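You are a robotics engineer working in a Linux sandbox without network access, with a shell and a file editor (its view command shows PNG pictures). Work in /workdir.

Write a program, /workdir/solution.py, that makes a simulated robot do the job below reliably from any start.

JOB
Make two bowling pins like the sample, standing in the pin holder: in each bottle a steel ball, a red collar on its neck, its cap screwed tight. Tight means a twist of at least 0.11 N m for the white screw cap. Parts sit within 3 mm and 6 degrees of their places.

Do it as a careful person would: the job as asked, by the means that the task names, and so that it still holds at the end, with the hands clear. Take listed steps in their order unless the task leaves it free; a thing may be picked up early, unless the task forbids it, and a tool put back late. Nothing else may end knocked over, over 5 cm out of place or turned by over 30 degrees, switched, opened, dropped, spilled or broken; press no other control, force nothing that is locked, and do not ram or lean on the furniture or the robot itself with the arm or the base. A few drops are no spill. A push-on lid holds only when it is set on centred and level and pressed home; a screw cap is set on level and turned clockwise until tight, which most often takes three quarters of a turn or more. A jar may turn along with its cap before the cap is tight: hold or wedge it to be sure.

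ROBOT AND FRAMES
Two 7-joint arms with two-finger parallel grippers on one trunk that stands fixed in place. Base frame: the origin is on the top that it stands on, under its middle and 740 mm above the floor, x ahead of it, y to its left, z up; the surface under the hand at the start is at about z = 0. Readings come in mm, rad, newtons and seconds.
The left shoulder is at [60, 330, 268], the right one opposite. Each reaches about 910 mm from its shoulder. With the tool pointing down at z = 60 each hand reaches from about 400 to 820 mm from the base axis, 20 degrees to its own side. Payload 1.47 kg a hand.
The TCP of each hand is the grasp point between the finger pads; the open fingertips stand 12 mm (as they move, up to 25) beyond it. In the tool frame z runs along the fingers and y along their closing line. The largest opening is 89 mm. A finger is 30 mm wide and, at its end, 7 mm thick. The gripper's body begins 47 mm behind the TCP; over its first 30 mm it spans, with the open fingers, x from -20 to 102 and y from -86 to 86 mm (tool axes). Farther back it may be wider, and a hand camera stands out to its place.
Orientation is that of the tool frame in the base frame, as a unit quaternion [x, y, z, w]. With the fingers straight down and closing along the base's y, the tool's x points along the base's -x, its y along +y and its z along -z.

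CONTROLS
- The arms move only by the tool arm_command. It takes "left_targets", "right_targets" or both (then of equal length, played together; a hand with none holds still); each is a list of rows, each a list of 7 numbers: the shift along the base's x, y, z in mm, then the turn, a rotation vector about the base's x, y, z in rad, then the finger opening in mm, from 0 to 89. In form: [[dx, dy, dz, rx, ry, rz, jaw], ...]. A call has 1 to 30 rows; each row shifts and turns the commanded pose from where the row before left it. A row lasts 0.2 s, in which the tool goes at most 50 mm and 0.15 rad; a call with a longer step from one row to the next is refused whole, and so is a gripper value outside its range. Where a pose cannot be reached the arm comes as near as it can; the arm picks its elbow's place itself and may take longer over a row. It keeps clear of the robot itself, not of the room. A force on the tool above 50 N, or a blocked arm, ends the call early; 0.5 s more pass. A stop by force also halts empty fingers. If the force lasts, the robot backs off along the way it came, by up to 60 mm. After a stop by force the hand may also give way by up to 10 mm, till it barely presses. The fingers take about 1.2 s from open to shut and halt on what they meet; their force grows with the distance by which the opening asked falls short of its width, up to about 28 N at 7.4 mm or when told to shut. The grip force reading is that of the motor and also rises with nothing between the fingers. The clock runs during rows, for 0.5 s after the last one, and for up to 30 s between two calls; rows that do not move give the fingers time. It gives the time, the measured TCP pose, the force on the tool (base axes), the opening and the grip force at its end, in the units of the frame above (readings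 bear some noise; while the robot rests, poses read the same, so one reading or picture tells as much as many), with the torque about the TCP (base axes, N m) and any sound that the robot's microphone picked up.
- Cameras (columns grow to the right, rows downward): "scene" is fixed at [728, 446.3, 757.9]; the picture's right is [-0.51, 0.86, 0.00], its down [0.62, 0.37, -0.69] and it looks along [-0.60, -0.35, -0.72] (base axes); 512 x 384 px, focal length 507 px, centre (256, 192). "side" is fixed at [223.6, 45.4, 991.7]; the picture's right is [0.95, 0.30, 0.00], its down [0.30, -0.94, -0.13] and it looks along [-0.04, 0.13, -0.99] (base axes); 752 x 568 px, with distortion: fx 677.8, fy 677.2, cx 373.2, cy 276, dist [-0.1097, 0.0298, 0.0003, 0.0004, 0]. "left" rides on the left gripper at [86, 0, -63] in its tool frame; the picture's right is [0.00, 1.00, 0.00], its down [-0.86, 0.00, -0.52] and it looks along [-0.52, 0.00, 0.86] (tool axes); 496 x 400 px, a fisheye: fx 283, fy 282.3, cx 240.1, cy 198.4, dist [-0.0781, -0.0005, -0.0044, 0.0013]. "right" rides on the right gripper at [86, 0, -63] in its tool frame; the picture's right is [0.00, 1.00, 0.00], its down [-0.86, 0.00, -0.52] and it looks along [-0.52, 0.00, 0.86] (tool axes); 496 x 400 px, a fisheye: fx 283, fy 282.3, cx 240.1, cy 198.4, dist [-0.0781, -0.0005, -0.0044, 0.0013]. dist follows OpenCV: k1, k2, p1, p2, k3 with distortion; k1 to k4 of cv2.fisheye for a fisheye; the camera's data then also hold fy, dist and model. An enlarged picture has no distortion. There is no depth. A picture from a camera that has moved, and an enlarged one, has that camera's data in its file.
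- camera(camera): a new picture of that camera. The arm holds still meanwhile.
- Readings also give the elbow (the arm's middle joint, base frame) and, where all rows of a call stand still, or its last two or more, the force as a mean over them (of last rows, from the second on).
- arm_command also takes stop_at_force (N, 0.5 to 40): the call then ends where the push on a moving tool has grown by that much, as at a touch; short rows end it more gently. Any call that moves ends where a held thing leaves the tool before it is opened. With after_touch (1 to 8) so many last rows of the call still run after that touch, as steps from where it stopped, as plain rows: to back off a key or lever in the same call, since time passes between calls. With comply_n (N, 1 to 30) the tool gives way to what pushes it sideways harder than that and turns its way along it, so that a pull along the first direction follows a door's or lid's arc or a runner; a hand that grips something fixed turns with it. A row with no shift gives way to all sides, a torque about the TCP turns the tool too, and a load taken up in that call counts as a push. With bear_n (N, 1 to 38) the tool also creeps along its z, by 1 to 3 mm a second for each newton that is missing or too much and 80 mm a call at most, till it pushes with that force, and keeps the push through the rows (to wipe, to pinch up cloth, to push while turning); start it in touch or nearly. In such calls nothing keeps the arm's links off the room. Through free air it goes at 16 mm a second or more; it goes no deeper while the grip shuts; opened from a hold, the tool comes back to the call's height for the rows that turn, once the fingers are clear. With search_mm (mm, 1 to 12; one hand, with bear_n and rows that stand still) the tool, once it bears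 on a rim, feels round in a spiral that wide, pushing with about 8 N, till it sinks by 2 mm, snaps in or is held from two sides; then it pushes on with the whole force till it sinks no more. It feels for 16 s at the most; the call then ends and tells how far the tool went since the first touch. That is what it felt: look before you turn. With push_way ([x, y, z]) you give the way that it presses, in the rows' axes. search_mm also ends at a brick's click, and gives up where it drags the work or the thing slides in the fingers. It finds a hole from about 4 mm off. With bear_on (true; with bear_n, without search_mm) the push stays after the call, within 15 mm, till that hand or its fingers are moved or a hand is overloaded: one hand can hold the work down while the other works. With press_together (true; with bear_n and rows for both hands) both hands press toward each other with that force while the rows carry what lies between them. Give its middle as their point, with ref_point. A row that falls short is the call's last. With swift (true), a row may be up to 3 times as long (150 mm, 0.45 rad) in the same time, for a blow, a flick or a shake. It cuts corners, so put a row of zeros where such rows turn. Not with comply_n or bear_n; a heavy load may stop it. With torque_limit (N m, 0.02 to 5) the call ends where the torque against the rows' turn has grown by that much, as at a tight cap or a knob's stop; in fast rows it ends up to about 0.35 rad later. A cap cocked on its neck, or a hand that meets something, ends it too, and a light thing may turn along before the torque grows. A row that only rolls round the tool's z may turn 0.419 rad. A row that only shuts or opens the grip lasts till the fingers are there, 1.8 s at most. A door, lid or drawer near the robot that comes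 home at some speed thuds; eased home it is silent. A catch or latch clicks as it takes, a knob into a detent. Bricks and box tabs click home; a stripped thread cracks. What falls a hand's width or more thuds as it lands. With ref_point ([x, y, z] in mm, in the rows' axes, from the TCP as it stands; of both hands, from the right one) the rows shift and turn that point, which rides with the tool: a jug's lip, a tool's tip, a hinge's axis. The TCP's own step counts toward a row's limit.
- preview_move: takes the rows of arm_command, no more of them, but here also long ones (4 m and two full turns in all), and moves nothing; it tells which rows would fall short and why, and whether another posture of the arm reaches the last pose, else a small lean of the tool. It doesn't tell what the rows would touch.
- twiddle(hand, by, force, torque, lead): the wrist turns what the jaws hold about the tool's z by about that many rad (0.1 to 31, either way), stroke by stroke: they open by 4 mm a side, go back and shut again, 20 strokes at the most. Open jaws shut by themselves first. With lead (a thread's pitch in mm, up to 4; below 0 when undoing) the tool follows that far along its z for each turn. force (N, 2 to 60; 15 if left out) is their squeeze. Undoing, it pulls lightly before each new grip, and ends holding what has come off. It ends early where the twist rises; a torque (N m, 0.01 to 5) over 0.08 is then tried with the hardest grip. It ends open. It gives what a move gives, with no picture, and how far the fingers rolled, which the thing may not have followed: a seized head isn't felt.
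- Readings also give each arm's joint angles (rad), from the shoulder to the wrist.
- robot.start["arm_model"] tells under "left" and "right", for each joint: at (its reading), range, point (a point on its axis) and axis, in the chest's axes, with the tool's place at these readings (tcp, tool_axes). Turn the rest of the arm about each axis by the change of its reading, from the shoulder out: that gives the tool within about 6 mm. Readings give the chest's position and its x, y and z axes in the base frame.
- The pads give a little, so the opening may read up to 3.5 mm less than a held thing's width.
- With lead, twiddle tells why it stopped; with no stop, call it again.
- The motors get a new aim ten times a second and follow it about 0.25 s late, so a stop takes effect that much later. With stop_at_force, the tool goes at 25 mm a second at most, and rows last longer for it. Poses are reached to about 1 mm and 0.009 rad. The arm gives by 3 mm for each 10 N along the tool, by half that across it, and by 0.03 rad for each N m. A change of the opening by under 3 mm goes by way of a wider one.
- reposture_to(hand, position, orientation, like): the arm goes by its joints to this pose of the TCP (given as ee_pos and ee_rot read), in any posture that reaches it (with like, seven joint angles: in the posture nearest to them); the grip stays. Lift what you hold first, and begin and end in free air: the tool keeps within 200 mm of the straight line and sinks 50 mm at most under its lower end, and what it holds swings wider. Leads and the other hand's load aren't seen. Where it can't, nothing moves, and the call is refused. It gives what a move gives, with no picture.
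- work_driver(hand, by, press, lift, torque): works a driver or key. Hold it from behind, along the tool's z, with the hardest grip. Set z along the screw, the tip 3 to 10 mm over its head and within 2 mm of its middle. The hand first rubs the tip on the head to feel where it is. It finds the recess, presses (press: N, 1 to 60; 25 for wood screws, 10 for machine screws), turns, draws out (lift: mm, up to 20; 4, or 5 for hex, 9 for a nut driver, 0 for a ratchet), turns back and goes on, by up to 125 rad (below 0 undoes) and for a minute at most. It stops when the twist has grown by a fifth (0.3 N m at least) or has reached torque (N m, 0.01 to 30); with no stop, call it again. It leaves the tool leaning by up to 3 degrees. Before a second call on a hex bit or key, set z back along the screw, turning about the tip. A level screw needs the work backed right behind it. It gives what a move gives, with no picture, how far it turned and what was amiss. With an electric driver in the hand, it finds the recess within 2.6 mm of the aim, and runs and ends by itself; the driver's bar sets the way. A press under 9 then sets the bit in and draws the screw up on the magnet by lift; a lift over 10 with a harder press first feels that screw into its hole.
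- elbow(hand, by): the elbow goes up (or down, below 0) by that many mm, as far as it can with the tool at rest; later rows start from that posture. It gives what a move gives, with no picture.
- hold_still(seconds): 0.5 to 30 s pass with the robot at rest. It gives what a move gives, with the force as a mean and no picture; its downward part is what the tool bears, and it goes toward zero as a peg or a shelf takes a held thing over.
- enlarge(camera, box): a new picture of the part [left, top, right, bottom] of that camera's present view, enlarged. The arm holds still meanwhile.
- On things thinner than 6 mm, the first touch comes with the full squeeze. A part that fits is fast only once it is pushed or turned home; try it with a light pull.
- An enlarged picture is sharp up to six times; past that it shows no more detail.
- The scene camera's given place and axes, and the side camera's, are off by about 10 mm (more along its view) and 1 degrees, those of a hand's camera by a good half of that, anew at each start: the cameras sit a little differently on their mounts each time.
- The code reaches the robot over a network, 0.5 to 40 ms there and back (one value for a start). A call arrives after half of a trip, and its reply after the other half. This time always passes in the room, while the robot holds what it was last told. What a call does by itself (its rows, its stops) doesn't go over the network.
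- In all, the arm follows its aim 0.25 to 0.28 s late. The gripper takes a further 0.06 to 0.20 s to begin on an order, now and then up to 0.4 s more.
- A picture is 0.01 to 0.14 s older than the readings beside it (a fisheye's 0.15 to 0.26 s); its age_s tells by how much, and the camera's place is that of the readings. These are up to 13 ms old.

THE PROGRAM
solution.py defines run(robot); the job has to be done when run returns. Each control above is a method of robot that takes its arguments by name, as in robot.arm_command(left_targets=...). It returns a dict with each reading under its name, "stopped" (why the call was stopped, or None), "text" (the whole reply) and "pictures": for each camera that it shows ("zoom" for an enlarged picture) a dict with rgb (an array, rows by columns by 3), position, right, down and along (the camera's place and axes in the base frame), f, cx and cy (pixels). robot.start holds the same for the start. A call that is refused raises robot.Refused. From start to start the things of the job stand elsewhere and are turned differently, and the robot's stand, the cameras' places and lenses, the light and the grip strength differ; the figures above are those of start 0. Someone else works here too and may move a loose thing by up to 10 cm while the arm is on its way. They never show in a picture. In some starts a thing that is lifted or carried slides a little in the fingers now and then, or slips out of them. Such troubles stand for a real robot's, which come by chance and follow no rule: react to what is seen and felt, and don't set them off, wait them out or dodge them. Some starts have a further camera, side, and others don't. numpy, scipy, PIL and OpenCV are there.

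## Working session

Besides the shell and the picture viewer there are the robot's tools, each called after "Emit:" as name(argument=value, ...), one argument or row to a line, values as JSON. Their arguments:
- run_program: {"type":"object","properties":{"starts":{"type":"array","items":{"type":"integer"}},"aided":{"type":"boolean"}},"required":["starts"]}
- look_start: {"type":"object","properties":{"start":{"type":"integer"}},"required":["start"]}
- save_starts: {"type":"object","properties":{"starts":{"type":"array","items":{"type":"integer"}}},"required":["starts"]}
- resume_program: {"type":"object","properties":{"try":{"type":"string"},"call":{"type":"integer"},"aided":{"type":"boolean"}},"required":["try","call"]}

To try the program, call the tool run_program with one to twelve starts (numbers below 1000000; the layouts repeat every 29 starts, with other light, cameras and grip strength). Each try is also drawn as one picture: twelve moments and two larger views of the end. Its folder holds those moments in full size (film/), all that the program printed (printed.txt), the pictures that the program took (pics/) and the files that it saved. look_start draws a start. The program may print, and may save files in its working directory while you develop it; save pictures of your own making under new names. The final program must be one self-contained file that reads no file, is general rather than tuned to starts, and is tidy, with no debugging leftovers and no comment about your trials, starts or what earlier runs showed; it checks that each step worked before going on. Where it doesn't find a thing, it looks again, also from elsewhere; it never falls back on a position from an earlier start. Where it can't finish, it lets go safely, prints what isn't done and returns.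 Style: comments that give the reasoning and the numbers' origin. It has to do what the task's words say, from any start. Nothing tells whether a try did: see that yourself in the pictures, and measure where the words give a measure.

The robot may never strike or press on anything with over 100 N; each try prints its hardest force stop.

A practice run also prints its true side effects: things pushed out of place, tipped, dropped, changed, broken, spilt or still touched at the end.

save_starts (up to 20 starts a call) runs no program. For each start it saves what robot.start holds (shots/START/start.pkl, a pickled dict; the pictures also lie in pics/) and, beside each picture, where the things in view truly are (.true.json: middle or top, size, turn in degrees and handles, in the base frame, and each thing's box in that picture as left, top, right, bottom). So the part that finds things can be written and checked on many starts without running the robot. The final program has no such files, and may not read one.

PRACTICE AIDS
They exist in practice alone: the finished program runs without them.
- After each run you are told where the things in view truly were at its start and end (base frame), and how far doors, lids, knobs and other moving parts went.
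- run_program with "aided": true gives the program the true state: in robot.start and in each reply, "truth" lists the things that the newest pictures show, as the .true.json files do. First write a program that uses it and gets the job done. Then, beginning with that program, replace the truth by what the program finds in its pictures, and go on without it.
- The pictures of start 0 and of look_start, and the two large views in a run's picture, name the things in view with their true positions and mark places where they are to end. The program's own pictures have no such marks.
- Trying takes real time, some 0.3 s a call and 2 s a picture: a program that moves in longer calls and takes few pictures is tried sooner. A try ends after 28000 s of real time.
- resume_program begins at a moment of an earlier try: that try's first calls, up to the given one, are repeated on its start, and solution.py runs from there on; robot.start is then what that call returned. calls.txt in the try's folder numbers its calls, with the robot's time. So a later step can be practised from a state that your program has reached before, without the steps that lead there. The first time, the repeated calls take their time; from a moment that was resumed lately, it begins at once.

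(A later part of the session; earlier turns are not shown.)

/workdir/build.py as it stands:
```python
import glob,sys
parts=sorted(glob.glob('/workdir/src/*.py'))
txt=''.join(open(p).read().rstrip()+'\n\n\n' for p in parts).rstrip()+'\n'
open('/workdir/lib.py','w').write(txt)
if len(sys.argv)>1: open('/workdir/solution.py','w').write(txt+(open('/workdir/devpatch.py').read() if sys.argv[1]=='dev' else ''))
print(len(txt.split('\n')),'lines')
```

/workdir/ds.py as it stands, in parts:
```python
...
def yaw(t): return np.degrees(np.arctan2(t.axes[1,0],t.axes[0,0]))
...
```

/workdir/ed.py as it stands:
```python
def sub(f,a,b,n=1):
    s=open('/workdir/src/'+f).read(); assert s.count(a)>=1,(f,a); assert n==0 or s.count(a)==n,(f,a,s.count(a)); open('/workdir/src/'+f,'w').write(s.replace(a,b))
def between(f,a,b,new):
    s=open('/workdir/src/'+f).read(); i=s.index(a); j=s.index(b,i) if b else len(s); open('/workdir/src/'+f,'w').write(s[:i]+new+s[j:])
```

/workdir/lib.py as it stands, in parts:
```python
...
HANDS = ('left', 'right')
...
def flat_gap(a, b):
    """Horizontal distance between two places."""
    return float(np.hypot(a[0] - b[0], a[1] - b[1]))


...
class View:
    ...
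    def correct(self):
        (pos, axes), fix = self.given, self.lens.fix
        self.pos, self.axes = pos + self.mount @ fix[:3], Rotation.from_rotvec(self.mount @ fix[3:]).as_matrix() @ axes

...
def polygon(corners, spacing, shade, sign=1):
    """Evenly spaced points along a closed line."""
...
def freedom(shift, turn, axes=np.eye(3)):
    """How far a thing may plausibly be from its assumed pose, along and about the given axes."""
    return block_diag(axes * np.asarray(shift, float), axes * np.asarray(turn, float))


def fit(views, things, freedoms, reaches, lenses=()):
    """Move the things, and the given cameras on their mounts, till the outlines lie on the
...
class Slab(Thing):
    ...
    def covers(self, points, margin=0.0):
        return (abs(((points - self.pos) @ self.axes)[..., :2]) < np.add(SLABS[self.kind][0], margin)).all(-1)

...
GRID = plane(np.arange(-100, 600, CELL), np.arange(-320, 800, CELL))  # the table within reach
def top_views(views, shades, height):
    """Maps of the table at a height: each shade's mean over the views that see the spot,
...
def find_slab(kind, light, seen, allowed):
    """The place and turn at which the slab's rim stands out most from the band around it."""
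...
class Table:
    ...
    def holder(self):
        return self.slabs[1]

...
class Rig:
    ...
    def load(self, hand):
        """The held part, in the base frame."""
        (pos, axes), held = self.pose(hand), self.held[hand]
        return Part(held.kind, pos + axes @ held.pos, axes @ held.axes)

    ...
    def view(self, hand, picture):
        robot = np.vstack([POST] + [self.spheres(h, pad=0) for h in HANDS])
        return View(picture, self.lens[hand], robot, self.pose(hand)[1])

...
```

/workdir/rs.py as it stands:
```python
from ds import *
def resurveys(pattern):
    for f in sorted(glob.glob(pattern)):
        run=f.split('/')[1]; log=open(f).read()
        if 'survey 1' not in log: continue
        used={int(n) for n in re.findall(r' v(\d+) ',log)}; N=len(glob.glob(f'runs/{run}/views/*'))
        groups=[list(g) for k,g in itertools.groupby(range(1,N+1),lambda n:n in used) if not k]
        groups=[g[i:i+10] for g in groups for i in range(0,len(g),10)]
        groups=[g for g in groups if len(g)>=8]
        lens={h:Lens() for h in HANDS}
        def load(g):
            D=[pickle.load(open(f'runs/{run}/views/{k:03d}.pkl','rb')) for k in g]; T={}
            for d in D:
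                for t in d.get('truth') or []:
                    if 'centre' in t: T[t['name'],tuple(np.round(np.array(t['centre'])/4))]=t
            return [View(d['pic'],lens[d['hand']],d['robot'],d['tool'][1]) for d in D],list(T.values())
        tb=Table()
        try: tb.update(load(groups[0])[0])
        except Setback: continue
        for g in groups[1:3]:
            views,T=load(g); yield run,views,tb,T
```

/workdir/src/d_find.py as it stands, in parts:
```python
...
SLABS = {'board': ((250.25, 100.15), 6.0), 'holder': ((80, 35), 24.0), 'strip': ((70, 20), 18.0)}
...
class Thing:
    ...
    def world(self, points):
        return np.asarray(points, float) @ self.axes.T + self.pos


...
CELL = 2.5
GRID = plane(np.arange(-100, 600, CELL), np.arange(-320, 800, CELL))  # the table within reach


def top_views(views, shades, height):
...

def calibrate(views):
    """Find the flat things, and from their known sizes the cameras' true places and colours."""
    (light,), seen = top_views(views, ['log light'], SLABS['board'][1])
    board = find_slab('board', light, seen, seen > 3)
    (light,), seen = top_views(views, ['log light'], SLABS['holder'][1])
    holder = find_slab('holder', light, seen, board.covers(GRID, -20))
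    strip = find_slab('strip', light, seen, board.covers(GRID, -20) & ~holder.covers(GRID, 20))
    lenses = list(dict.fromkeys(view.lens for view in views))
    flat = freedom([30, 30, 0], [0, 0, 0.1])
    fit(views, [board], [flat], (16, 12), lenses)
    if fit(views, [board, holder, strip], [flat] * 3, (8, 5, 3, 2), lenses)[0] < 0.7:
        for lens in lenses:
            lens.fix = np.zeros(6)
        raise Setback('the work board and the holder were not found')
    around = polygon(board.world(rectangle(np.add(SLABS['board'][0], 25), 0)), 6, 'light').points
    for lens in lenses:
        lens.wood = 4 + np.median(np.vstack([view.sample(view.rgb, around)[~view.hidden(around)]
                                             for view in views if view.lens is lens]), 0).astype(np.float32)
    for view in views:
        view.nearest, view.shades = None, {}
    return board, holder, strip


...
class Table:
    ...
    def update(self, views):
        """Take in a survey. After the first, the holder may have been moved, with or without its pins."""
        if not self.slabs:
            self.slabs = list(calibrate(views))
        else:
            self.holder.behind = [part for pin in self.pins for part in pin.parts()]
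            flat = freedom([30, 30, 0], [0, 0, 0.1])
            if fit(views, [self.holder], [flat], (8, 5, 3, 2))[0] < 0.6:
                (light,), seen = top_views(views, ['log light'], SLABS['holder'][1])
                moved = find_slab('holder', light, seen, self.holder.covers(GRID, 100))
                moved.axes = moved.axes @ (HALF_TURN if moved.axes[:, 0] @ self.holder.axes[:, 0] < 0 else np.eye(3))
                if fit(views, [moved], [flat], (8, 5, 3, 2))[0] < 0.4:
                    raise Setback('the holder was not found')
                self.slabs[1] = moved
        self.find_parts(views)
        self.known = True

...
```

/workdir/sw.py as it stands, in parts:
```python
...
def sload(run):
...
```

Emit:
run_program(
  starts=[2910,2911,261,264,273,274,289,276,263,281],
  aided=true,
)

```text
start 2910: the program ran to its end; ended at 625 s after 392 calls; force stops 0; side effects: none; picture: runs/067_start2910/film.png
truly, at the start (base frame, mm): empty white bottle middle [363.0, 123.0, 62.0], turned -108.0 degrees; steel ball middle [287.0, 403.0, 14.0], turned -167.0 degrees; red collar middle [466.0, 296.0, 5.0], turned -169.0 degrees; empty white bottle middle [431.0, 53.0, 56.0], turned 81.0 degrees; steel ball middle [349.0, 284.0, 26.0], turned -65.0 degrees; red collar middle [139.0, 135.0, 5.0], turned -175.0 degrees; white screw cap middle [229.0, 371.0, 16.0], turned 18.0 degrees; white screw cap middle [414.0, 192.0, 15.0], turned 70.0 degrees; red t-shirt middle [348.0, 580.0, 22.0]; pin work board middle [310.0, 160.0, 73.0], turned 90.0 degrees; pin holder middle [270.0, 160.0, 15.0], turned 90.0 degrees; green long-sleeved shirt middle [319.0, -251.0, 26.0]; folded t-shirt middle [89.0, 550.0, 31.0], turned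 91.0 degrees; folded t-shirt middle [89.0, 558.0, 10.0], turned 89.0 degrees
truly, at the end (base frame, mm): empty white bottle middle [270.0, 208.0, 68.0], turned -77.0 degrees; steel ball middle [270.0, 208.0, 24.0], turned 148.0 degrees; red collar middle [269.0, 207.0, 101.0], turned 174.0 degrees; empty white bottle middle [271.0, 120.0, 68.0], turned 136.0 degrees; steel ball middle [271.0, 120.0, 24.0], turned -43.0 degrees; red collar middle [271.0, 121.0, 101.0], turned -177.0 degrees; white screw cap middle [270.0, 208.0, 118.0], turned -156.0 degrees; white screw cap middle [271.0, 120.0, 118.0], turned -163.0 degrees; red t-shirt middle [348.0, 580.0, 22.0]; green long-sleeved shirt middle [319.0, -251.0, 26.0]; folded t-shirt middle [89.0, 550.0, 31.0], turned 91.0 degrees; folded t-shirt middle [89.0, 558.0, 10.0], turned 89.0 degrees
Setback: the bottle slipped out of the left hand
Setback: the left hand did not get hold of the collar
Both pins are made.

start 2911: the program ran to its end; ended at 563 s after 337 calls; force stops 0; side effects: none; picture: runs/067_start2911/film.png
truly, at the start (base frame, mm): empty white bottle middle [297.0, 453.0, 62.0], turned -17.0 degrees; steel ball middle [152.0, 372.0, 8.0], turned 150.0 degrees; red collar middle [343.0, 231.0, 11.0], turned 118.0 degrees; empty white bottle middle [407.0, 147.0, 56.0], turned -24.0 degrees; steel ball middle [112.0, 215.0, 8.0], turned -26.0 degrees; red collar middle [386.0, 412.0, 5.0], turned 20.0 degrees; white screw cap middle [372.0, 56.0, 13.0], turned -56.0 degrees; white screw cap middle [420.0, 319.0, 10.0], turned -43.0 degrees; green long-sleeved shirt middle [269.0, -151.0, 26.0]; pin work board middle [260.0, 260.0, 73.0], turned 90.0 degrees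; red t-shirt middle [298.0, 680.0, 22.0]; pin holder middle [220.0, 260.0, 15.0], turned 90.0 degrees
truly, at the end (base frame, mm): empty white bottle middle [220.0, 304.0, 68.0], turned -75.0 degrees; steel ball middle [220.0, 304.0, 24.0], turned -168.0 degrees; red collar middle [222.0, 220.0, 101.0], turned 154.0 degrees; empty white bottle middle [222.0, 219.0, 68.0], turned 23.0 degrees; steel ball middle [222.0, 219.0, 24.0], turned -1.0 degrees; red collar middle [220.0, 304.0, 101.0], turned -73.0 degrees; white screw cap middle [222.0, 219.0, 118.0], turned 162.0 degrees; white screw cap middle [220.0, 304.0, 118.0], turned 100.0 degrees; red t-shirt middle [298.0, 680.0, 22.0]; green long-sleeved shirt middle [269.0, -151.0, 26.0]
Both pins are made.

start 261: the program ran to its end; ended at 517 s after 326 calls; force stops 0; side effects: none; picture: runs/067_start261/film.png
truly, at the start (base frame, mm): empty white bottle middle [165.0, 276.0, 56.0], turned 17.0 degrees; steel ball middle [282.0, 435.0, 8.0], turned 57.0 degrees; red collar middle [421.0, 133.0, 9.0], turned -120.0 degrees; empty white bottle middle [149.0, 149.0, 56.0], turned 64.0 degrees; steel ball middle [317.0, 404.0, 14.0], turned -59.0 degrees; red collar middle [400.0, 259.0, 11.0], turned 12.0 degrees; white screw cap middle [298.0, 42.0, 16.0], turned -175.0 degrees; white screw cap middle [348.0, -55.0, 16.0], turned -147.0 degrees; red t-shirt middle [348.0, 580.0, 22.0]; pin work board middle [310.0, 160.0, 73.0], turned 90.0 degrees; pin holder middle [270.0, 160.0, 15.0], turned 90.0 degrees; green long-sleeved shirt middle [319.0, -251.0, 26.0]; folded t-shirt middle [89.0, 550.0, 31.0], turned 91.0 degrees; folded t-shirt middle [89.0, 558.0, 10.0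], turned 89.0 degrees
truly, at the end (base frame, mm): empty white bottle middle [271.0, 203.0, 68.0], turned 9.0 degrees; steel ball middle [271.0, 203.0, 24.0], turned 66.0 degrees; red collar middle [273.0, 116.0, 101.0], turned -150.0 degrees; empty white bottle middle [272.0, 116.0, 68.0], turned 53.0 degrees; steel ball middle [272.0, 116.0, 24.0], turned -136.0 degrees; red collar middle [271.0, 203.0, 101.0], turned 18.0 degrees; white screw cap middle [271.0, 203.0, 118.0], turned 30.0 degrees; white screw cap middle [272.0, 116.0, 118.0], turned 53.0 degrees; red t-shirt middle [348.0, 580.0, 22.0]; green long-sleeved shirt middle [319.0, -251.0, 26.0]; folded t-shirt middle [89.0, 550.0, 31.0], turned 91.0 degrees; folded t-shirt middle [89.0, 558.0, 10.0], turned 89.0 degrees
Both pins are made.

start 264: the program ran to its end; ended at 515 s after 325 calls; force stops 0; side effects: none; picture: runs/067_start264/film.png
truly, at the start (base frame, mm): empty white bottle middle [403.0, 145.0, 56.0], turned -33.0 degrees; steel ball middle [275.0, 322.0, 24.0], turned 157.0 degrees; red collar middle [265.0, 310.0, 11.0], turned 90.0 degrees; empty white bottle middle [416.0, 240.0, 56.0], turned -29.0 degrees; steel ball middle [319.0, 102.0, 14.0], turned 108.0 degrees; red collar middle [363.0, 328.0, 10.0], turned 77.0 degrees; white screw cap middle [325.0, 10.0, 16.0], turned -15.0 degrees; white screw cap middle [96.0, 141.0, 10.0], turned 164.0 degrees; red t-shirt middle [298.0, 530.0, 22.0]; pin work board middle [260.0, 110.0, 73.0], turned 90.0 degrees; pin holder middle [220.0, 110.0, 15.0], turned 90.0 degrees
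truly, at the end (base frame, mm): empty white bottle middle [219.0, 68.0, 68.0], turned -51.0 degrees; steel ball middle [218.0, 155.0, 24.0], turned -152.0 degrees; red collar middle [217.0, 68.0, 101.0], turned 90.0 degrees; empty white bottle middle [218.0, 155.0, 68.0], turned -54.0 degrees; steel ball middle [219.0, 68.0, 24.0], turned 91.0 degrees; red collar middle [217.0, 155.0, 101.0], turned 98.0 degrees; white screw cap middle [219.0, 68.0, 118.0], turned 175.0 degrees; white screw cap middle [218.0, 155.0, 118.0], turned -39.0 degrees; red t-shirt middle [298.0, 530.0, 22.0]; green long-sleeved shirt middle [269.0, -301.0, 26.0]
Both pins are made.

start 273: the program ran to its end; ended at 621 s after 366 calls; force stops 0; side effects: none; picture: runs/067_start273/film.png
truly, at the start (base frame, mm): empty white bottle middle [117.0, 111.0, 56.0], turned -165.0 degrees; steel ball middle [225.0, 475.0, 14.0], turned 85.0 degrees; red collar middle [31.0, 464.0, 5.0], turned -146.0 degrees; empty white bottle middle [84.0, 216.0, 56.0], turned -154.0 degrees; steel ball middle [258.0, 584.0, 8.0], turned 2.0 degrees; red collar middle [113.0, 407.0, 5.0], turned -95.0 degrees; white screw cap middle [379.0, 388.0, 10.0], turned 10.0 degrees; white screw cap middle [326.0, 239.0, 16.0], turned 13.0 degrees; folded t-shirt middle [39.0, 700.0, 31.0], turned 91.0 degrees; folded t-shirt middle [40.0, 708.0, 10.0], turned 89.0 degrees; green long-sleeved shirt middle [269.0, -101.0, 26.0]; red t-shirt middle [298.0, 730.0, 22.0]; pin work board middle [260.0, 310.0, 73.0], turned 90.0 degrees; pin holder middle [220.0, 310.0, 15.0], turned 90.0 degrees
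truly, at the end (base frame, mm): empty white bottle middle [221.0, 269.0, 68.0], turned -170.0 degrees; steel ball middle [221.0, 269.0, 24.0], turned 68.0 degrees; red collar middle [221.0, 355.0, 101.0], turned -159.0 degrees; empty white bottle middle [221.0, 355.0, 68.0], turned -161.0 degrees; steel ball middle [221.0, 355.0, 24.0], turned 149.0 degrees; red collar middle [221.0, 269.0, 101.0], turned -116.0 degrees; white screw cap middle [221.0, 355.0, 118.0], turned 161.0 degrees; white screw cap middle [221.0, 269.0, 118.0], turned -59.0 degrees; red t-shirt middle [298.0, 730.0, 22.0]; green long-sleeved shirt middle [269.0, -101.0, 26.0]
Setback: the left hand did not get hold of the collar
Both pins are made.

start 274: the program ran to its end; ended at 534 s after 325 calls; force stops 0; side effects: none; picture: runs/067_start274/film.png
truly, at the start (base frame, mm): empty white bottle middle [125.0, 244.0, 56.0], turned -2.0 degrees; steel ball middle [180.0, 396.0, 14.0], turned -6.0 degrees; red collar middle [325.0, 261.0, 11.0], turned -86.0 degrees; empty white bottle middle [405.0, 236.0, 56.0], turned -67.0 degrees; steel ball middle [265.0, 391.0, 14.0], turned 143.0 degrees; red collar middle [300.0, 492.0, 5.0], turned 9.0 degrees; white screw cap middle [307.0, -15.0, 16.0], turned 66.0 degrees; white screw cap middle [108.0, 56.0, 10.0], turned -124.0 degrees; red t-shirt middle [298.0, 630.0, 22.0]; pin work board middle [260.0, 210.0, 73.0], turned 90.0 degrees; green long-sleeved shirt middle [269.0, -201.0, 26.0]; pin holder middle [220.0, 210.0, 15.0], turned 90.0 degrees
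truly, at the end (base frame, mm): empty white bottle middle [222.0, 255.0, 68.0], turned 69.0 degrees; steel ball middle [222.0, 255.0, 24.0], turned -148.0 degrees; red collar middle [221.0, 168.0, 101.0], turned -75.0 degrees; empty white bottle middle [221.0, 168.0, 68.0], turned -85.0 degrees; steel ball middle [221.0, 168.0, 24.0], turned 176.0 degrees; red collar middle [222.0, 256.0, 101.0], turned 7.0 degrees; white screw cap middle [221.0, 168.0, 118.0], turned -76.0 degrees; white screw cap middle [222.0, 255.0, 118.0], turned 48.0 degrees; red t-shirt middle [298.0, 630.0, 22.0]; green long-sleeved shirt middle [269.0, -201.0, 26.0]
Both pins are made.

start 289: the program ran to its end; ended at 609 s after 364 calls; force stops 0; side effects: none; picture: runs/067_start289/film.png
truly, at the start (base frame, mm): empty white bottle middle [381.0, 169.0, 56.0], turned -90.0 degrees; steel ball middle [388.0, 404.0, 8.0], turned -44.0 degrees; red collar middle [358.0, 485.0, 11.0], turned 124.0 degrees; empty white bottle middle [250.0, 103.0, 62.0], turned 63.0 degrees; steel ball middle [113.0, 192.0, 8.0], turned -90.0 degrees; red collar middle [314.0, 332.0, 11.0], turned 34.0 degrees; white screw cap middle [398.0, 579.0, 10.0], turned -77.0 degrees; white screw cap middle [74.0, 452.0, 10.0], turned 146.0 degrees; green long-sleeved shirt middle [269.0, -101.0, 26.0]; pin work board middle [260.0, 310.0, 73.0], turned 90.0 degrees; red t-shirt middle [298.0, 730.0, 22.0]; pin holder middle [220.0, 310.0, 15.0], turned 90.0 degrees
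truly, at the end (base frame, mm): empty white bottle middle [219.0, 351.0, 68.0], turned -131.0 degrees; steel ball middle [219.0, 352.0, 24.0], turned -97.0 degrees; red collar middle [219.0, 351.0, 101.0], turned -103.0 degrees; empty white bottle middle [220.0, 267.0, 68.0], turned 64.0 degrees; steel ball middle [220.0, 267.0, 24.0], turned -76.0 degrees; red collar middle [328.0, 383.0, 11.0], turned 35.0 degrees; white screw cap middle [219.0, 351.0, 118.0], turned -100.0 degrees; white screw cap middle [74.0, 452.0, 10.0], turned 146.0 degrees; red t-shirt middle [298.0, 730.0, 22.0]; green long-sleeved shirt middle [269.0, -101.0, 26.0]
Setback: the right hand did not get hold of the collar
Setback: the left hand did not get hold of the collar
Setback: the left hand did not get hold of the collar
Setback: the right hand did not get hold of the collar
Not done for one pin: put the collar in, put the cap in, tighten the cap

start 276: the program ran to its end; ended at 503 s after 319 calls; force stops 0; side effects: none; picture: runs/067_start276/film.png
truly, at the start (base frame, mm): empty white bottle middle [106.0, 67.0, 56.0], turned 92.0 degrees; steel ball middle [389.0, 32.0, 8.0], turned 152.0 degrees; red collar middle [30.0, 232.0, 5.0], turned 56.0 degrees; empty white bottle middle [103.0, 137.0, 56.0], turned -86.0 degrees; steel ball middle [299.0, 120.0, 14.0], turned -171.0 degrees; red collar middle [234.0, 285.0, 11.0], turned 110.0 degrees; white screw cap middle [350.0, 119.0, 16.0], turned -129.0 degrees; white screw cap middle [320.0, -84.0, 16.0], turned -123.0 degrees; red t-shirt middle [298.0, 530.0, 22.0]; pin work board middle [260.0, 110.0, 73.0], turned 90.0 degrees; pin holder middle [220.0, 110.0, 15.0], turned 90.0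 degrees
truly, at the end (base frame, mm): empty white bottle middle [219.0, 70.0, 68.0], turned 53.0 degrees; steel ball middle [219.0, 70.0, 24.0], turned -124.0 degrees; red collar middle [219.0, 69.0, 101.0], turned -7.0 degrees; empty white bottle middle [221.0, 155.0, 68.0], turned -118.0 degrees; steel ball middle [221.0, 155.0, 24.0], turned -142.0 degrees; red collar middle [222.0, 155.0, 101.0], turned 107.0 degrees; white screw cap middle [221.0, 155.0, 118.0], turned 115.0 degrees; white screw cap middle [219.0, 70.0, 118.0], turned 89.0 degrees; red t-shirt middle [298.0, 530.0, 22.0]; green long-sleeved shirt middle [269.0, -301.0, 26.0]
Both pins are made.

start 263: the program ran to its end; ended at 515 s after 332 calls; force stops 0; side effects: none; picture: runs/067_start263/film.png
truly, at the start (base frame, mm): empty white bottle middle [453.0, 65.0, 56.0], turned -126.0 degrees; steel ball middle [340.0, 349.0, 14.0], turned 63.0 degrees; red collar middle [454.0, 195.0, 5.0], turned 43.0 degrees; empty white bottle middle [479.0, 144.0, 19.0], turned 88.0 degrees; steel ball middle [271.0, 504.0, 8.0], turned -69.0 degrees; red collar middle [453.0, 316.0, 5.0], turned 167.0 degrees; white screw cap middle [168.0, -16.0, 10.0], turned 125.0 degrees; white screw cap middle [313.0, -28.0, 16.0], turned -54.0 degrees; red t-shirt middle [348.0, 580.0, 22.0]; pin work board middle [310.0, 160.0, 73.0], turned 90.0 degrees; pin holder middle [270.0, 160.0, 15.0], turned 90.0 degrees; folded t-shirt middle [89.0, 550.0, 31.0], turned 91.0 degrees; folded t-shirt middle [89.0, 558.0, 10.0], turned 89.0 degrees; green long-sleeved shirt middle [319.0, -251.0, 26.0]
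truly, at the end (base frame, mm): empty white bottle middle [273.0, 117.0, 68.0], turned -79.0 degrees; steel ball middle [272.0, 117.0, 24.0], turned 19.0 degrees; red collar middle [273.0, 117.0, 101.0], turned 6.0 degrees; empty white bottle middle [272.0, 202.0, 68.0], turned -52.0 degrees; steel ball middle [272.0, 202.0, 24.0], turned -87.0 degrees; red collar middle [273.0, 202.0, 101.0], turned 132.0 degrees; white screw cap middle [272.0, 202.0, 118.0], turned -33.0 degrees; white screw cap middle [273.0, 117.0, 118.0], turned 161.0 degrees; red t-shirt middle [348.0, 580.0, 22.0]; green long-sleeved shirt middle [319.0, -251.0, 26.0]; folded t-shirt middle [89.0, 550.0, 31.0], turned 91.0 degrees; folded t-shirt middle [89.0, 558.0, 10.0], turned 89.0 degrees
Both pins are made.

start 281: the program ran to its end; ended at 512 s after 333 calls; force stops 0; side effects: none; picture: runs/067_start281/film.png
truly, at the start (base frame, mm): empty white bottle middle [428.0, 41.0, 19.0], turned -77.0 degrees; steel ball middle [84.0, 135.0, 8.0], turned -62.0 degrees; red collar middle [294.0, 336.0, 11.0], turned 37.0 degrees; empty white bottle middle [415.0, -88.0, 56.0], turned -164.0 degrees; steel ball middle [148.0, -6.0, 8.0], turned -75.0 degrees; red collar middle [57.0, 134.0, 5.0], turned 159.0 degrees; white screw cap middle [140.0, 188.0, 10.0], turned -33.0 degrees; white screw cap middle [402.0, 82.0, 10.0], turned -36.0 degrees; pin work board middle [260.0, 110.0, 73.0], turned 90.0 degrees; red t-shirt middle [298.0, 530.0, 22.0]; pin holder middle [220.0, 110.0, 15.0], turned 90.0 degrees; green long-sleeved shirt middle [269.0, -301.0, 26.0]
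truly, at the end (base frame, mm): empty white bottle middle [218.0, 154.0, 68.0], turned 36.0 degrees; steel ball middle [218.0, 154.0, 24.0], turned -47.0 degrees; red collar middle [218.0, 154.0, 101.0], turned 37.0 degrees; empty white bottle middle [219.0, 69.0, 68.0], turned -161.0 degrees; steel ball middle [219.0, 69.0, 24.0], turned -66.0 degrees; red collar middle [218.0, 69.0, 101.0], turned 160.0 degrees; white screw cap middle [218.0, 154.0, 118.0], turned 123.0 degrees; white screw cap middle [219.0, 69.0, 118.0], turned 153.0 degrees; red t-shirt middle [298.0, 530.0, 22.0]; green long-sleeved shirt middle [269.0, -301.0, 26.0]
Both pins are made.
```

```bash
cd /workdir && cat lg.sh; for r in 289 273 2910; do echo == $r; grep -n -E "take|SETBACK in adv" runs/067_start$r/log.txt | grep -B1 SETBACK | cut -c1-150; done; n=$(grep -n "SETBACK in take" runs/067_start289/log.txt | cut -d: -f1); for k in $n; do sed -n "$((k-8)),$((k-1))p" runs/067_start289/log.txt | cut -c1-170; echo; done
```

```text
#!/bin/bash
# lg.sh run [from] [to]: the log without the moves
grep -v '^ *[0-9]* *[0-9]* #[0-9]*       \(arm\|rep\)' runs/$1/log.txt | awk '{k=$3 $4 $5 $6 $7; if ($4=="fit" && k==p) {s=$0; next} if (s) print s " (last)"; s=""; p=k; print}' | sed -n "${2:-1},${3:-999}p" | sed "s/('true', /(/; s/  */ /g" | cut -c1-${W:-170}
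== 289
136: 131  180 #120 take right lean -15 open 57 cost 0.3 collar [314. 333.  11.]
145: 138  197 #129 SETBACK in take the right hand did not get hold of the collar
146: 138  197 #129 SETBACK in advance the right hand did not get hold of the collar
165: 164  236 #153 take left lean -15 open 57 cost 0.3 collar [328. 383.  23.]
172: 169  250 #160 SETBACK in take the left hand did not get hold of the collar
173: 169  250 #160 SETBACK in advance the left hand did not get hold of the collar
194: 197  293 #186 take left lean 0 open 57 cost 0.0 collar [328. 383.  23.]
203: 202  308 #195 SETBACK in take the left hand did not get hold of the collar
204: 202  308 #195 SETBACK in advance the left hand did not get hold of the collar
224: 227  346 #220 take right lean -15 open 57 cost 0.3 collar [328. 383.  23.]
233: 234  367 #229 SETBACK in take the right hand did not get hold of the collar
234: 234  367 #229 SETBACK in advance the right hand did not get hold of the collar
== 273
178: 141  213 #147 take left lean 30 open 57 cost 1.6 collar [ 30. 464.   5.]
186: 146  226 #155 SETBACK in take the left hand did not get hold of the collar
187: 146  226 #155 SETBACK in advance the left hand did not get hold of the collar
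== 2910
17:  52   33 #23 take left lean 0 open 60 cost 0.0 bottle [430.  53.  56.]
38:  60   57 #35 SETBACK in advance the bottle slipped out of the left hand
--
212: 180  265 #177 take left lean -15 open 57 cost 0.3 collar [466. 294.   5.]
220: 185  279 #185 SETBACK in take the left hand did not get hold of the collar
221: 185  279 #185 SETBACK in advance the left hand did not get hold of the collar
 132  185 #121       rep l 0  [423.1, 636.8, 286.6] F [0.6, 0.4, -0.1] Tz 0.02 0.01 w 30.1 q7 2.627  
 133  186 #122       arm r 1  [416.7, -384.2, 330.5] F [-0.17, 0.01, -0.03] Tz -0.05 0.0 w 57.1 q7 0.522  
 134  189 #123       rep r 0  [296.2, 318.6, 116.5] F [0.2, 0.3, 0.1] Tz 0.02 -0.01 w 57.1 q7 0.757  
 135  189 #124    fit measure<look_closely v25 collar 0.89/105 [313.1 331.   11. ] moved [-1.  -1.7  0. ] tilt 0.0 ('true', [314.0, 332.0, 11.0], 0)
 136  192 #126       arm r 3  [300.9, 324.1, 82.5] F [1.1, 1.2, 0.6] Tz 0.04 0.01 w 57.1 q7 0.763  
 137  194 #127       arm r 12 {'stop_at_force': 6.0} [311.5, 329.6, 36.2] F [-0.5, -0.3, 0.9] Tz 0.02 0.01 w 57.1 q7 0.761  
 137  195 #128       arm r 2  [311.9, 330.4, 34.8] F [-0.1, -0.1, 0.0] Tz -0.01 0.02 w 57.1 q7 0.761  
 138  197 #129       arm r 1  [311.8, 330.3, 34.5] F [0.14, -0.21, 0.12] Tz -0.02 0.02 w 0.0 q7 0.761  

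 163  236 #153 advance pin-1:2
 164  236 #153 take left lean -15 open 57 cost 0.3 collar [328. 383.  23.]
 165  242 #154       arm l 1  [344.9, 290.0, 289.5] F [0.14, -0.14, -0.01] Tz 0.01 -0.02 w 57.2 q7 -2.567  
 166  243 #155       rep l 0  [334.8, 405.6, 127.9] F [0.0, -0.2, 0.1] Tz -0.02 0.0 w 57.2 q7 -2.417  
 167  243 #156    fit measure<look_closely v36 collar 0.64/103 [326.9 381.7  23. ] moved [-1.2 -1.6  0. ] tilt 0.0 ('true', [328.0, 383.0, 11.0], 0)
 167  245 #158       arm l 3  [332.2, 394.5, 95.3] F [-0.3, 0.4, 0.7] Tz -0.03 0.03 w 57.2 q7 -2.417  
 168  248 #159       arm l 13 {'stop_at_force': 6.0} [327.2, 382.6, 47.1] F [-0.7, 0.3, -0.1] Tz 0.01 0.02 w 57.2 q7 -2.464  
 169  250 #160       arm l 1  [327.2, 382.6, 47.1] F [-0.18, -0.18, -0.09] Tz -0.01 -0.02 w 0.0 q7 -2.466  

 198  298 #187       arm l 1  [235.1, 479.6, 289.9] F [-0.05, -0.02, 0.27] Tz 0.01 0.01 w 56.8 q7 -0.159  
 199  300 #188       rep l 0  [289.7, 523.3, 229.5] F [0.0, 0.2, -0.4] Tz -0.01 0.0 w 56.8 q7 -0.195  
 199  301 #189       rep l 0  [327.8, 383.2, 128.4] F [-0.5, 1.1, 0.1] Tz 0.01 0.01 w 56.8 q7 -0.19  
 200  301 #190    fit measure<look_closely v47 collar 0.54/103 [332.5 382.8  23. ] moved [ 4.6 -0.6  0. ] tilt 0.0 ('true', [328.0, 383.0, 11.0], 0)
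 201  303 #192       arm l 3  [331.9, 383.1, 92.6] F [0.9, -0.1, 1.1] Tz -0.02 -0.02 w 56.8 q7 -0.199  
 201  306 #193       arm l 12 {'stop_at_force': 6.0} [334.2, 382.9, 43.4] F [0.5, -0.5, -0.3] Tz -0.02 0.01 w 56.8 q7 -0.183  
 202  307 #194       arm l 2  [332.9, 382.9, 43.5] F [0.4, 0.0, -0.1] Tz 0.03 0.02 w 56.8 q7 -0.183  
 202  308 #195       arm l 1  [332.9, 382.9, 43.4] F [-0.01, -0.01, -0.11] Tz 0.0 -0.01 w 0.0 q7 -0.183  

 229  355 #221       rep l 0  [422.8, 637.3, 286.5] F [0.1, 0.0, -0.9] Tz -0.01 -0.04 w 13.7 q7 -2.564  
 229  356 #222       arm r 1  [417.4, -384.1, 330.3] F [-0.12, 0.01, -0.19] Tz 0.01 0.0 w 57.2 q7 -2.084  
 230  360 #223       rep r 0  [309.4, 369.7, 128.1] F [0.1, 0.9, 1.1] Tz 0.01 -0.04 w 57.2 q7 0.71  
 232  360 #224    fit measure<look_closely v58 collar 0.60/106 [329.  383.1  23. ] moved [ 0.8 -0.4  0. ] tilt 0.0 ('true', [328.0, 383.0, 11.0], 0)
 232  361 #226       arm r 3  [317.2, 374.4, 94.9] F [0.3, -0.5, 0.9] Tz 0.0 0.01 w 57.2 q7 0.7  
 233  364 #227       arm r 13 {'stop_at_force': 6.0} [327.8, 383.6, 45.9] F [-0.3, 0.8, 0.4] Tz 0.02 0.0 w 57.2 q7 0.698  
 233  365 #228       arm r 2  [328.6, 382.6, 46.9] F [0.4, 0.0, -0.3] Tz -0.01 -0.01 w 57.2 q7 0.698  
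 234  367 #229       arm r 1  [328.6, 382.6, 46.8] F [-0.11, -0.17, -0.03] Tz -0.01 0.01 w 0.0 q7 0.698  
```

```bash
cd /workdir && cat > t72.py <<'E'
from rs import *
for run,views,tb,T in resurveys('runs/067_start289/log.txt'):
    print([(s.kind,s.pos,yaw(s)) for s in tb.slabs]); break
E
python3 t72.py; python3 vz.py 3 067_start289:36,47,58; sed -n 17,42p runs/067_start2910/log.txt | grep -v "fit aim" | cut -c1-250
```

```text
[('board', array([259.88, 310.3 ,   0.  ]), np.float64(90.03914100572685)), ('holder', array([219.81, 310.76,   0.  ]), np.float64(90.02061961341376)), ('strip', array([259.3 , 413.43,   0.  ]), np.float64(-1.6335893862419215))]
[(400, 496, 3), (400, 496, 3), (400, 496, 3)]
  52   33 #23 take left lean 0 open 60 cost 0.0 bottle [430.  53.  56.]
  54   42 #24       arm l 1  [320.1, 250.0, 290.5] F [0.02, -0.23, 0.09] Tz 0.01 -0.05 w 59.7 q7 -2.578  
  55   44 #25       rep l 0  [430.4, 52.9, 158.8] F [0.2, 0.9, -0.6] Tz -0.01 0.01 w 59.7 q7 -2.197  
  56   44 #26    fit measure<look_closely v11 bottle 1.00/194 [430.9  52.7  56. ] moved [ 0.9 -0.1  0. ] tilt 0.0 ('true', [431.0, 53.0, 56.0], 0)
  56   46 #28       arm l 2  [430.3, 52.4, 144.4] F [0.1, -0.5, -0.3] Tz -0.03 -0.05 w 59.7 q7 -2.176  
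  57   50 #29       arm l 17 {'stop_at_force': 6.0} [430.8, 52.1, 75.5] F [-0.3, 0.5, -0.6] Tz -0.01 0.02 w 59.7 q7 -2.189  
  58   50 #30       arm l 2  [430.3, 53.5, 74.1] F [1.0, -0.1, 0.5] Tz 0.02 0.01 w 59.7 q7 -2.19  
  58   51 #31       arm l 2  [430.8, 52.2, 74.2] F [-0.1, 0.0, 0.8] Tz -0.01 -0.04 w 59.7 q7 -2.189  
  58   53 #32       arm l 1  [430.8, 52.2, 74.2] F [-0.14, 0.1, 0.02] Tz 0.0 0.04 w 39.8 q7 -2.189  
  59   54 #33       arm l 5 {'stop_at_force': 15} [430.8, 52.1, 88.1] F [0.5, -0.3, -0.9] Tz 0.02 0.02 w 39.8 q7 -2.189  
  60   56 #34       arm l 4  [430.4, 53.2, 159.5] F [-0.3, -0.3, -0.2] Tz 0.03 -0.03 w 39.8 q7 -2.19  
  60   56 #34 fit_in left pin-1:0 
  60   57 #35    LOST None , 0.2, 0.1]
right_ft_torque: [0.02, 0.0, 0.01]
right_gripper_width: 88.8
right_gripper_force: 0.0
right_joint angles: [-0.166, -0.401, 0.01, 2.142, 0.007, 1.4, 2.592]
right_elbow: [-8.5, -320.4, 560.4]
chest position: [0.1, -0.1, 267.9]
chest axes: [[1.0, 0.0, 0.0], [0.0, 1.0, 0.0], [0.0, 0.0, 1.0]]
  60   57 #35 SETBACK in fit_in the bottle slipped out of the left hand
  60   57 #35 SETBACK in advance the bottle slipped out of the left hand
  60   57 #35 clear_away
  61   58 #36       arm l 1  [332.5, 51.7, 130.1] F [-0.11, -0.05, -0.14] Tz -0.01 0.0 w 37.4 q7 -2.346  
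  62   62 #37       arm l 15 {'stop_at_force': 15} [331.6, 52.4, 190.5] F [0.4, 0.8, -0.4] Tz 0.0 -0.03 w 37.4 q7 -2.346  
  63   66 #38       rep l 0  [423.4, 636.6, 286.3] F [-0.2, -1.2, -0.1] Tz 0.01 0.0 w 37.4 q7 -2.33  
```

View /workdir/v/m.png

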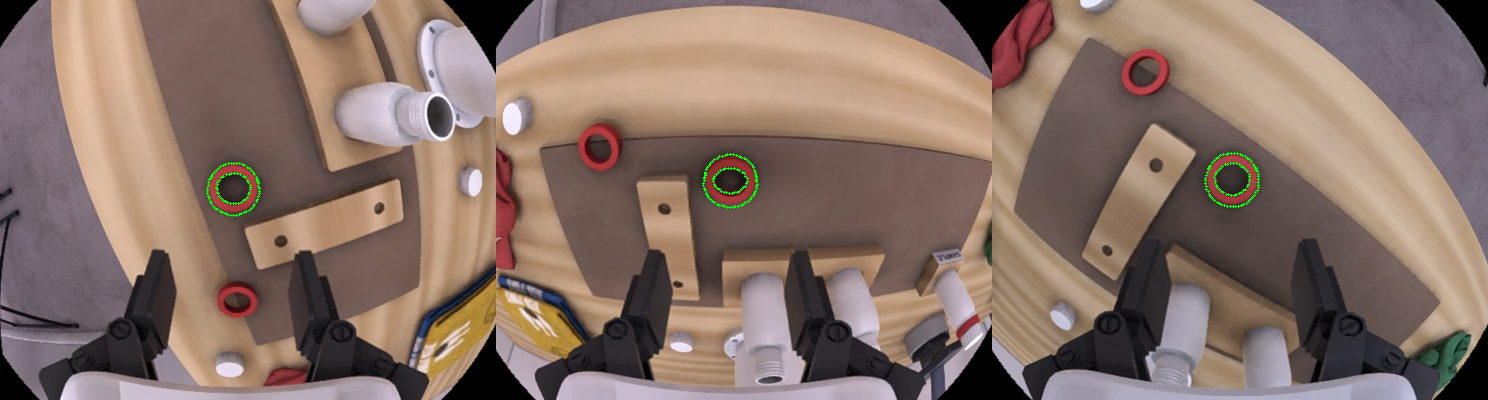

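```bash
cd /workdir && (OMP_NUM_THREADS=1 python3 sw.py 0 & OMP_NUM_THREADS=1 python3 sw.py 1; wait); cat > t74.py <<'E'
from sw import *
E=[]
for f in sorted(glob.glob('swc/*.pkl')):
    slabs,L=pickle.load(open(f,'rb')); e=slabs[2][1]-slabs[0][1]-[0,125,0]; E.append(np.hypot(*e[:2]))
    if E[-1]>2.5: print(f,e)
print(len(E),np.percentile(E,[50,90]))
views,lens,T=sload('067_start289')
(light,),seen=top_views(views,['log light'],6.); board=find_slab('board',light,seen,seen>3)
(light,),seen=top_views(views,['log light'],24.); holder=find_slab('holder',light,seen,board.covers(GRID,-20)); strip=find_slab('strip',light,seen,board.covers(GRID,-20)&~holder.covers(GRID,20))
print(board.pos,holder.pos,strip.pos,yaw(strip))
im=light[80:200,220:350]; cv2.imwrite('v/m.png',cv2.resize(np.uint8(np.clip((im-0.3)*220,0,255)),None,fx=4,fy=4))
E
python3 t74.py
```

```text
041_start133 the work board and the holder were not found
swc/049_start192.pkl [16.53  0.27  0.  ]
swc/049_start194.pkl [16.89 -0.15  0.  ]
swc/056_start2911.pkl [17.18 -0.21  0.  ]
swc/066_start2911.pkl [16.86  0.06  0.  ]
swc/067_start289.pkl [ -0.63 -21.75   0.  ]
swc/067_start2911.pkl [16.52 -0.11  0.  ]
105 [0.51 0.91]
[260. 310.   0.] [220. 305.   0.] [265. 420.   0.] 0.0
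```

View /workdir/v/m.png

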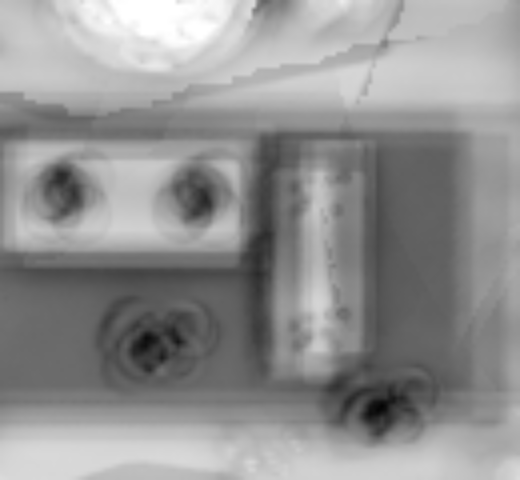

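```bash
cd /workdir && cat > /tmp/e.py <<'E'
import sys; sys.path.insert(0,'/workdir')
from ed import *
between('d_find.py','''    """Find the flat things, and from''','''        for lens in lenses:
            lens.fix = np.zeros(6)''','''    """Find the flat things, and from their known sizes the cameras' true places and colours.
    The largest comes first: till the views agree, a small one is smeared in their mean."""
    lenses, slabs = list(dict.fromkeys(view.lens for view in views)), []
    for kind, reaches in (('board', (16, 12, 8)), ('holder', (8, 5)), ('strip', (8, 5, 3, 2))):
        (light,), seen = top_views(views, ['log light'], SLABS[kind][1])
        allowed = slabs[0].covers(GRID, -20) if slabs else seen > 3
        for other in slabs[1:]:
            allowed &= ~other.covers(GRID, 20)
        slabs.append(find_slab(kind, light, seen, allowed))
        share, _ = fit(views, slabs, [LIES_FLAT] * len(slabs), reaches, lenses)
    if share < 0.7:
''')
sub('d_find.py',"polygon(board.world(","polygon(slabs[0].world(")
sub('d_find.py',"    return board, holder, strip\n","    return slabs\n")
sub('d_find.py',"list(calibrate(views))","calibrate(views)")
sub('d_find.py',"            flat = freedom([30, 30, 0], [0, 0, 0.1])\n","")
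sub('d_find.py',"[flat]","[LIES_FLAT]",2)
sub('d_find.py',"# the table within reach\n","# the table within reach\nLIES_FLAT = freedom([30, 30, 0], [0, 0, 0.1])\n")
E
cat ed.py; python3 /tmp/e.py; python3 build.py; sed -n '/^def calibrate/,/^def tilted/p' src/d_find.py; mv swc swc_old; time (OMP_NUM_THREADS=1 python3 sw.py 0 & OMP_NUM_THREADS=1 python3 sw.py 1; wait); sed -i '/^views/,$d' t74.py; python3 t74.py
```

```text
def sub(f,a,b,n=1):
    s=open('/workdir/src/'+f).read(); assert s.count(a)>=1,(f,a); assert n==0 or s.count(a)==n,(f,a,s.count(a)); open('/workdir/src/'+f,'w').write(s.replace(a,b))
def between(f,a,b,new):
    s=open('/workdir/src/'+f).read(); i=s.index(a); j=s.index(b,i) if b else len(s); open('/workdir/src/'+f,'w').write(s[:i]+new+s[j:])
1879 lines
def calibrate(views):
    """Find the flat things, and from their known sizes the cameras' true places and colours.
    The largest comes first: till the views agree, a small one is smeared in their mean."""
    lenses, slabs = list(dict.fromkeys(view.lens for view in views)), []
    for kind, reaches in (('board', (16, 12, 8)), ('holder', (8, 5)), ('strip', (8, 5, 3, 2))):
        (light,), seen = top_views(views, ['log light'], SLABS[kind][1])
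        allowed = slabs[0].covers(GRID, -20) if slabs else seen > 3
        for other in slabs[1:]:
            allowed &= ~other.covers(GRID, 20)
        slabs.append(find_slab(kind, light, seen, allowed))
        share, _ = fit(views, slabs, [LIES_FLAT] * len(slabs), reaches, lenses)
    if share < 0.7:
        for lens in lenses:
            lens.fix = np.zeros(6)
        raise Setback('the work board and the holder were not found')
    around = polygon(slabs[0].world(rectangle(np.add(SLABS['board'][0], 25), 0)), 6, 'light').points
    for lens in lenses:
        lens.wood = 4 + np.median(np.vstack([view.sample(view.rgb, around)[~view.hidden(around)]
                                             for view in views if view.lens is lens]), 0).astype(np.float32)
    for view in views:
        view.nearest, view.shades = None, {}
    return slabs


def tilted(azimuth, tilt):
041_start133 the work board and the holder were not found
105 [0.51 0.74]
real	1m46.775s
user	3m16.492s
sys	0m9.344s
```

```bash
cd /workdir && cat > t75.py <<'E'
from sw import *
rng=np.random.default_rng(int(sys.argv[1])); F=[];D=[]
for f in sorted(glob.glob('swc/*.pkl'))[int(sys.argv[1])%2::2]:
    run=f[4:-4]; slabs,L=pickle.load(open(f,'rb')); _,L0=pickle.load(open(f.replace('swc','swc_old'),'rb'))
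    F+=[L[h][0] for h in HANDS]; D+=[L[h][0]-L0[h][0] for h in HANDS]
    views,lens,T=sload(run)
    for h in HANDS: lens[h].fix=L[h][0]+rng.normal(size=6)*[7,7,10,.014,.014,.014]
    e0=[(lens[h].fix-L[h][0])*[1,1,1,57,57,57] for h in HANDS]
    for v in views: v.correct()
    try: S=calibrate(views)
    except Setback: print(run,'notfound',*np.round(e0)); continue
    e=max(flat_gap(a.pos,b[1]) for a,b in zip(S,slabs)); el=max(abs(lens[h].fix-L[h][0])[:3].max() for h in HANDS if any(v.lens is lens[h] for v in views))
    if e>2 or el>2: print(run,round(e,1),round(el,1),*np.round(e0))
print(np.std(F,0)*[1,1,1,57,57,57],abs(np.array(F)).max(0)*[1,1,1,57,57,57],abs(np.array(D)).max(0)*[1,1,1,57,57,57])
E
(OMP_NUM_THREADS=1 python3 t75.py 0 & OMP_NUM_THREADS=1 python3 t75.py 1; wait)
```

```text
038_start82 notfound [-19. -13.  -2.  -0.   0.   0.] [15. -8. -4.  2.  1.  1.]
048_start177 notfound [ 5.  7. -7. -0.  0.  1.] [ 5. -9.  5.  1.  2. -1.]
051_start219 notfound [-10. -14. -13.  -0.  -0.   0.] [ 2. -9.  6.  1.  1.  1.]
[4.37 3.09 5.7  0.34 0.33 0.43] [10.49 11.66 15.31  1.11  1.13  1.11] [0.08 0.05 0.07 0.01 0.01 0.  ]
038_start79 notfound [-16.  -2. -12.  -1.  -0.  -0.] [ 3.  7. -1.  1. -1.  0.]
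040_start107 notfound [ 7. -4. 18. -1. -1.  1.] [ 0. 14.  2. -1. -0. -1.]
041_start130 notfound [12.  6. 11.  0.  1.  0.] [  4.  -1. -15.   1.  -2.  -0.]
046_start151 notfound [-3. -7. -7. -1.  1.  1.] [ -9.  -8. -18.  -1.  -2.  -1.]
046_start153 notfound [ 9. -2.  9. -0.  1.  0.] [-3. 18. -3. -1.  0. -0.]
046_start155 notfound [ 7. -6.  8.  1. -1.  0.] [-6. 16. -7. -0. -1. -0.]
047_start162 notfound [ 8.  4.  6. -3.  0. -0.] [-1. -4.  1.  0. -0. -0.]
067_start276 notfound [ -8. -10.  -2.   2.   0.   1.] [  1.   5. -13.  -0.   0.  -0.]
[4.77 3.49 6.13 0.33 0.36 0.4 ] [15.16 11.65 14.24  1.2   0.91  1.13] [0.1  0.19 0.08 0.02 0.01 0.01]
```

```bash
cd /workdir && sed -i "s/('board', (16, 12, 8))/('board', (32, 24, 16, 12, 8))/" src/d_find.py && python3 build.py && (OMP_NUM_THREADS=1 python3 t75.py 0 & OMP_NUM_THREADS=1 python3 t75.py 1; wait) | grep -v '^\['; (OMP_NUM_THREADS=1 python3 t75.py 2 & OMP_NUM_THREADS=1 python3 t75.py 3; wait) | grep -v '^\['
```

```text
1879 lines
```

```bash
cd /workdir && python3 - <<'E'
import pickle,numpy as np
R=pickle.load(open('runs/067_start2910/readings.pkl','rb'))
for r in R:
    if 33<=r['n']<=38: print(r['n'],r['name'],r['t'],r['left_ee_pos'],r['left_gripper_width'],r['left_force'],[(t['centre'],t['tilt']) for t in r['truth'] or [] if t['name'].endswith('bottle')])
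E
sed -n 43,62p runs/067_start2910/log.txt | grep -E "found|take" | cut -c1-200; sed -n 33,37p runs/067_start2910/calls.txt; grep -l LOST runs/*/log.txt | tr '\n' ' '; grep -l slipped runs/*/printed.txt | tr '\n' ' '
```

```text
33 arm_command 54.2 [430.8, 52.1, 88.1] 39.8 [0.5, -0.3, -0.9] [([363.0, 123.0, 62.0], 0), ([431.0, 52.0, 70.0], 0)]
34 arm_command 55.6 [430.4, 53.2, 159.5] 39.8 [-0.3, -0.3, -0.2] [([363.0, 123.0, 62.0], 0), ([430.0, 53.0, 141.0], 0)]
36 arm_command 58.0 [332.5, 51.7, 130.1] 37.4 [0.5, -0.2, -0.5] [([363.0, 123.0, 62.0], 0), ([328.0, 55.0, 62.0], 0)]
37 arm_command 61.5 [331.6, 52.4, 190.5] 37.4 [0.4, 0.8, -0.4] [([363.0, 123.0, 62.0], 0), ([328.0, 55.0, 62.0], 0)]
38 reposture_to 66.0 [423.4, 636.6, 286.3] 37.4 [-0.2, -1.2, -0.1] [([363.0, 123.0, 62.0], 0), ([328.0, 55.0, 62.0], 0)]
  86   95 #59  found [('bot', [362.0, 123.0, 62.0], 0), ('bot', [327.0, 55.0, 62.0], 0), ('cap', [414.0, 191.0, 14.0], 20), ('cap', [229.0, 371.0, 16.0], 0), ('col', [139.0, 135.0, 5.0], 0), ('col', [
  87   95 #59 take right lean 0 open 60 cost 0.0 bottle [327.  55.  62.]
33 54.2 s arm_command
34 55.6 s arm_command
35 56.9 s reposture_to
36 58.0 s arm_command
37 61.5 s arm_command
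runs/026_start12/log.txt runs/039_start41/log.txt runs/039_start55/log.txt runs/041_start129/log.txt runs/041_start144/log.txt runs/048_start182/log.txt runs/056_start2911/log.txt runs/067_start2910/log.txt runs/026_start12/printed.txt runs/039_start41/printed.txt runs/039_start55/printed.txt runs/041_start129/printed.txt runs/041_start144/printed.txt runs/048_start182/printed.txt runs/050_start196/printed.txt runs/050_start202/printed.txt runs/055_start2911/printed.txt runs/056_start2911/printed.txt runs/067_start2910/printed.txt 
```

```bash
cd /workdir && for f in $(grep -l slipped runs/0[345]*/printed.txt); do echo $f $(grep slipped $f | cut -c14-20) $(tail -1 $f | cut -c1-30); done; python3 build.py dev
```

```text
runs/039_start41/printed.txt collar Both pins are made.
runs/039_start55/printed.txt bottle Both pins are made.
runs/041_start129/printed.txt collar Both pins are made.
runs/041_start144/printed.txt collar Not done for one pin: put the
runs/048_start182/printed.txt collar Both pins are made.
runs/050_start196/printed.txt collar Both pins are made.
runs/050_start202/printed.txt collar Both pins are made.
runs/055_start2911/printed.txt ball sl Not done for one pin: put the
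runs/056_start2911/printed.txt ball sl Not done for one pin: put the
1879 lines
```

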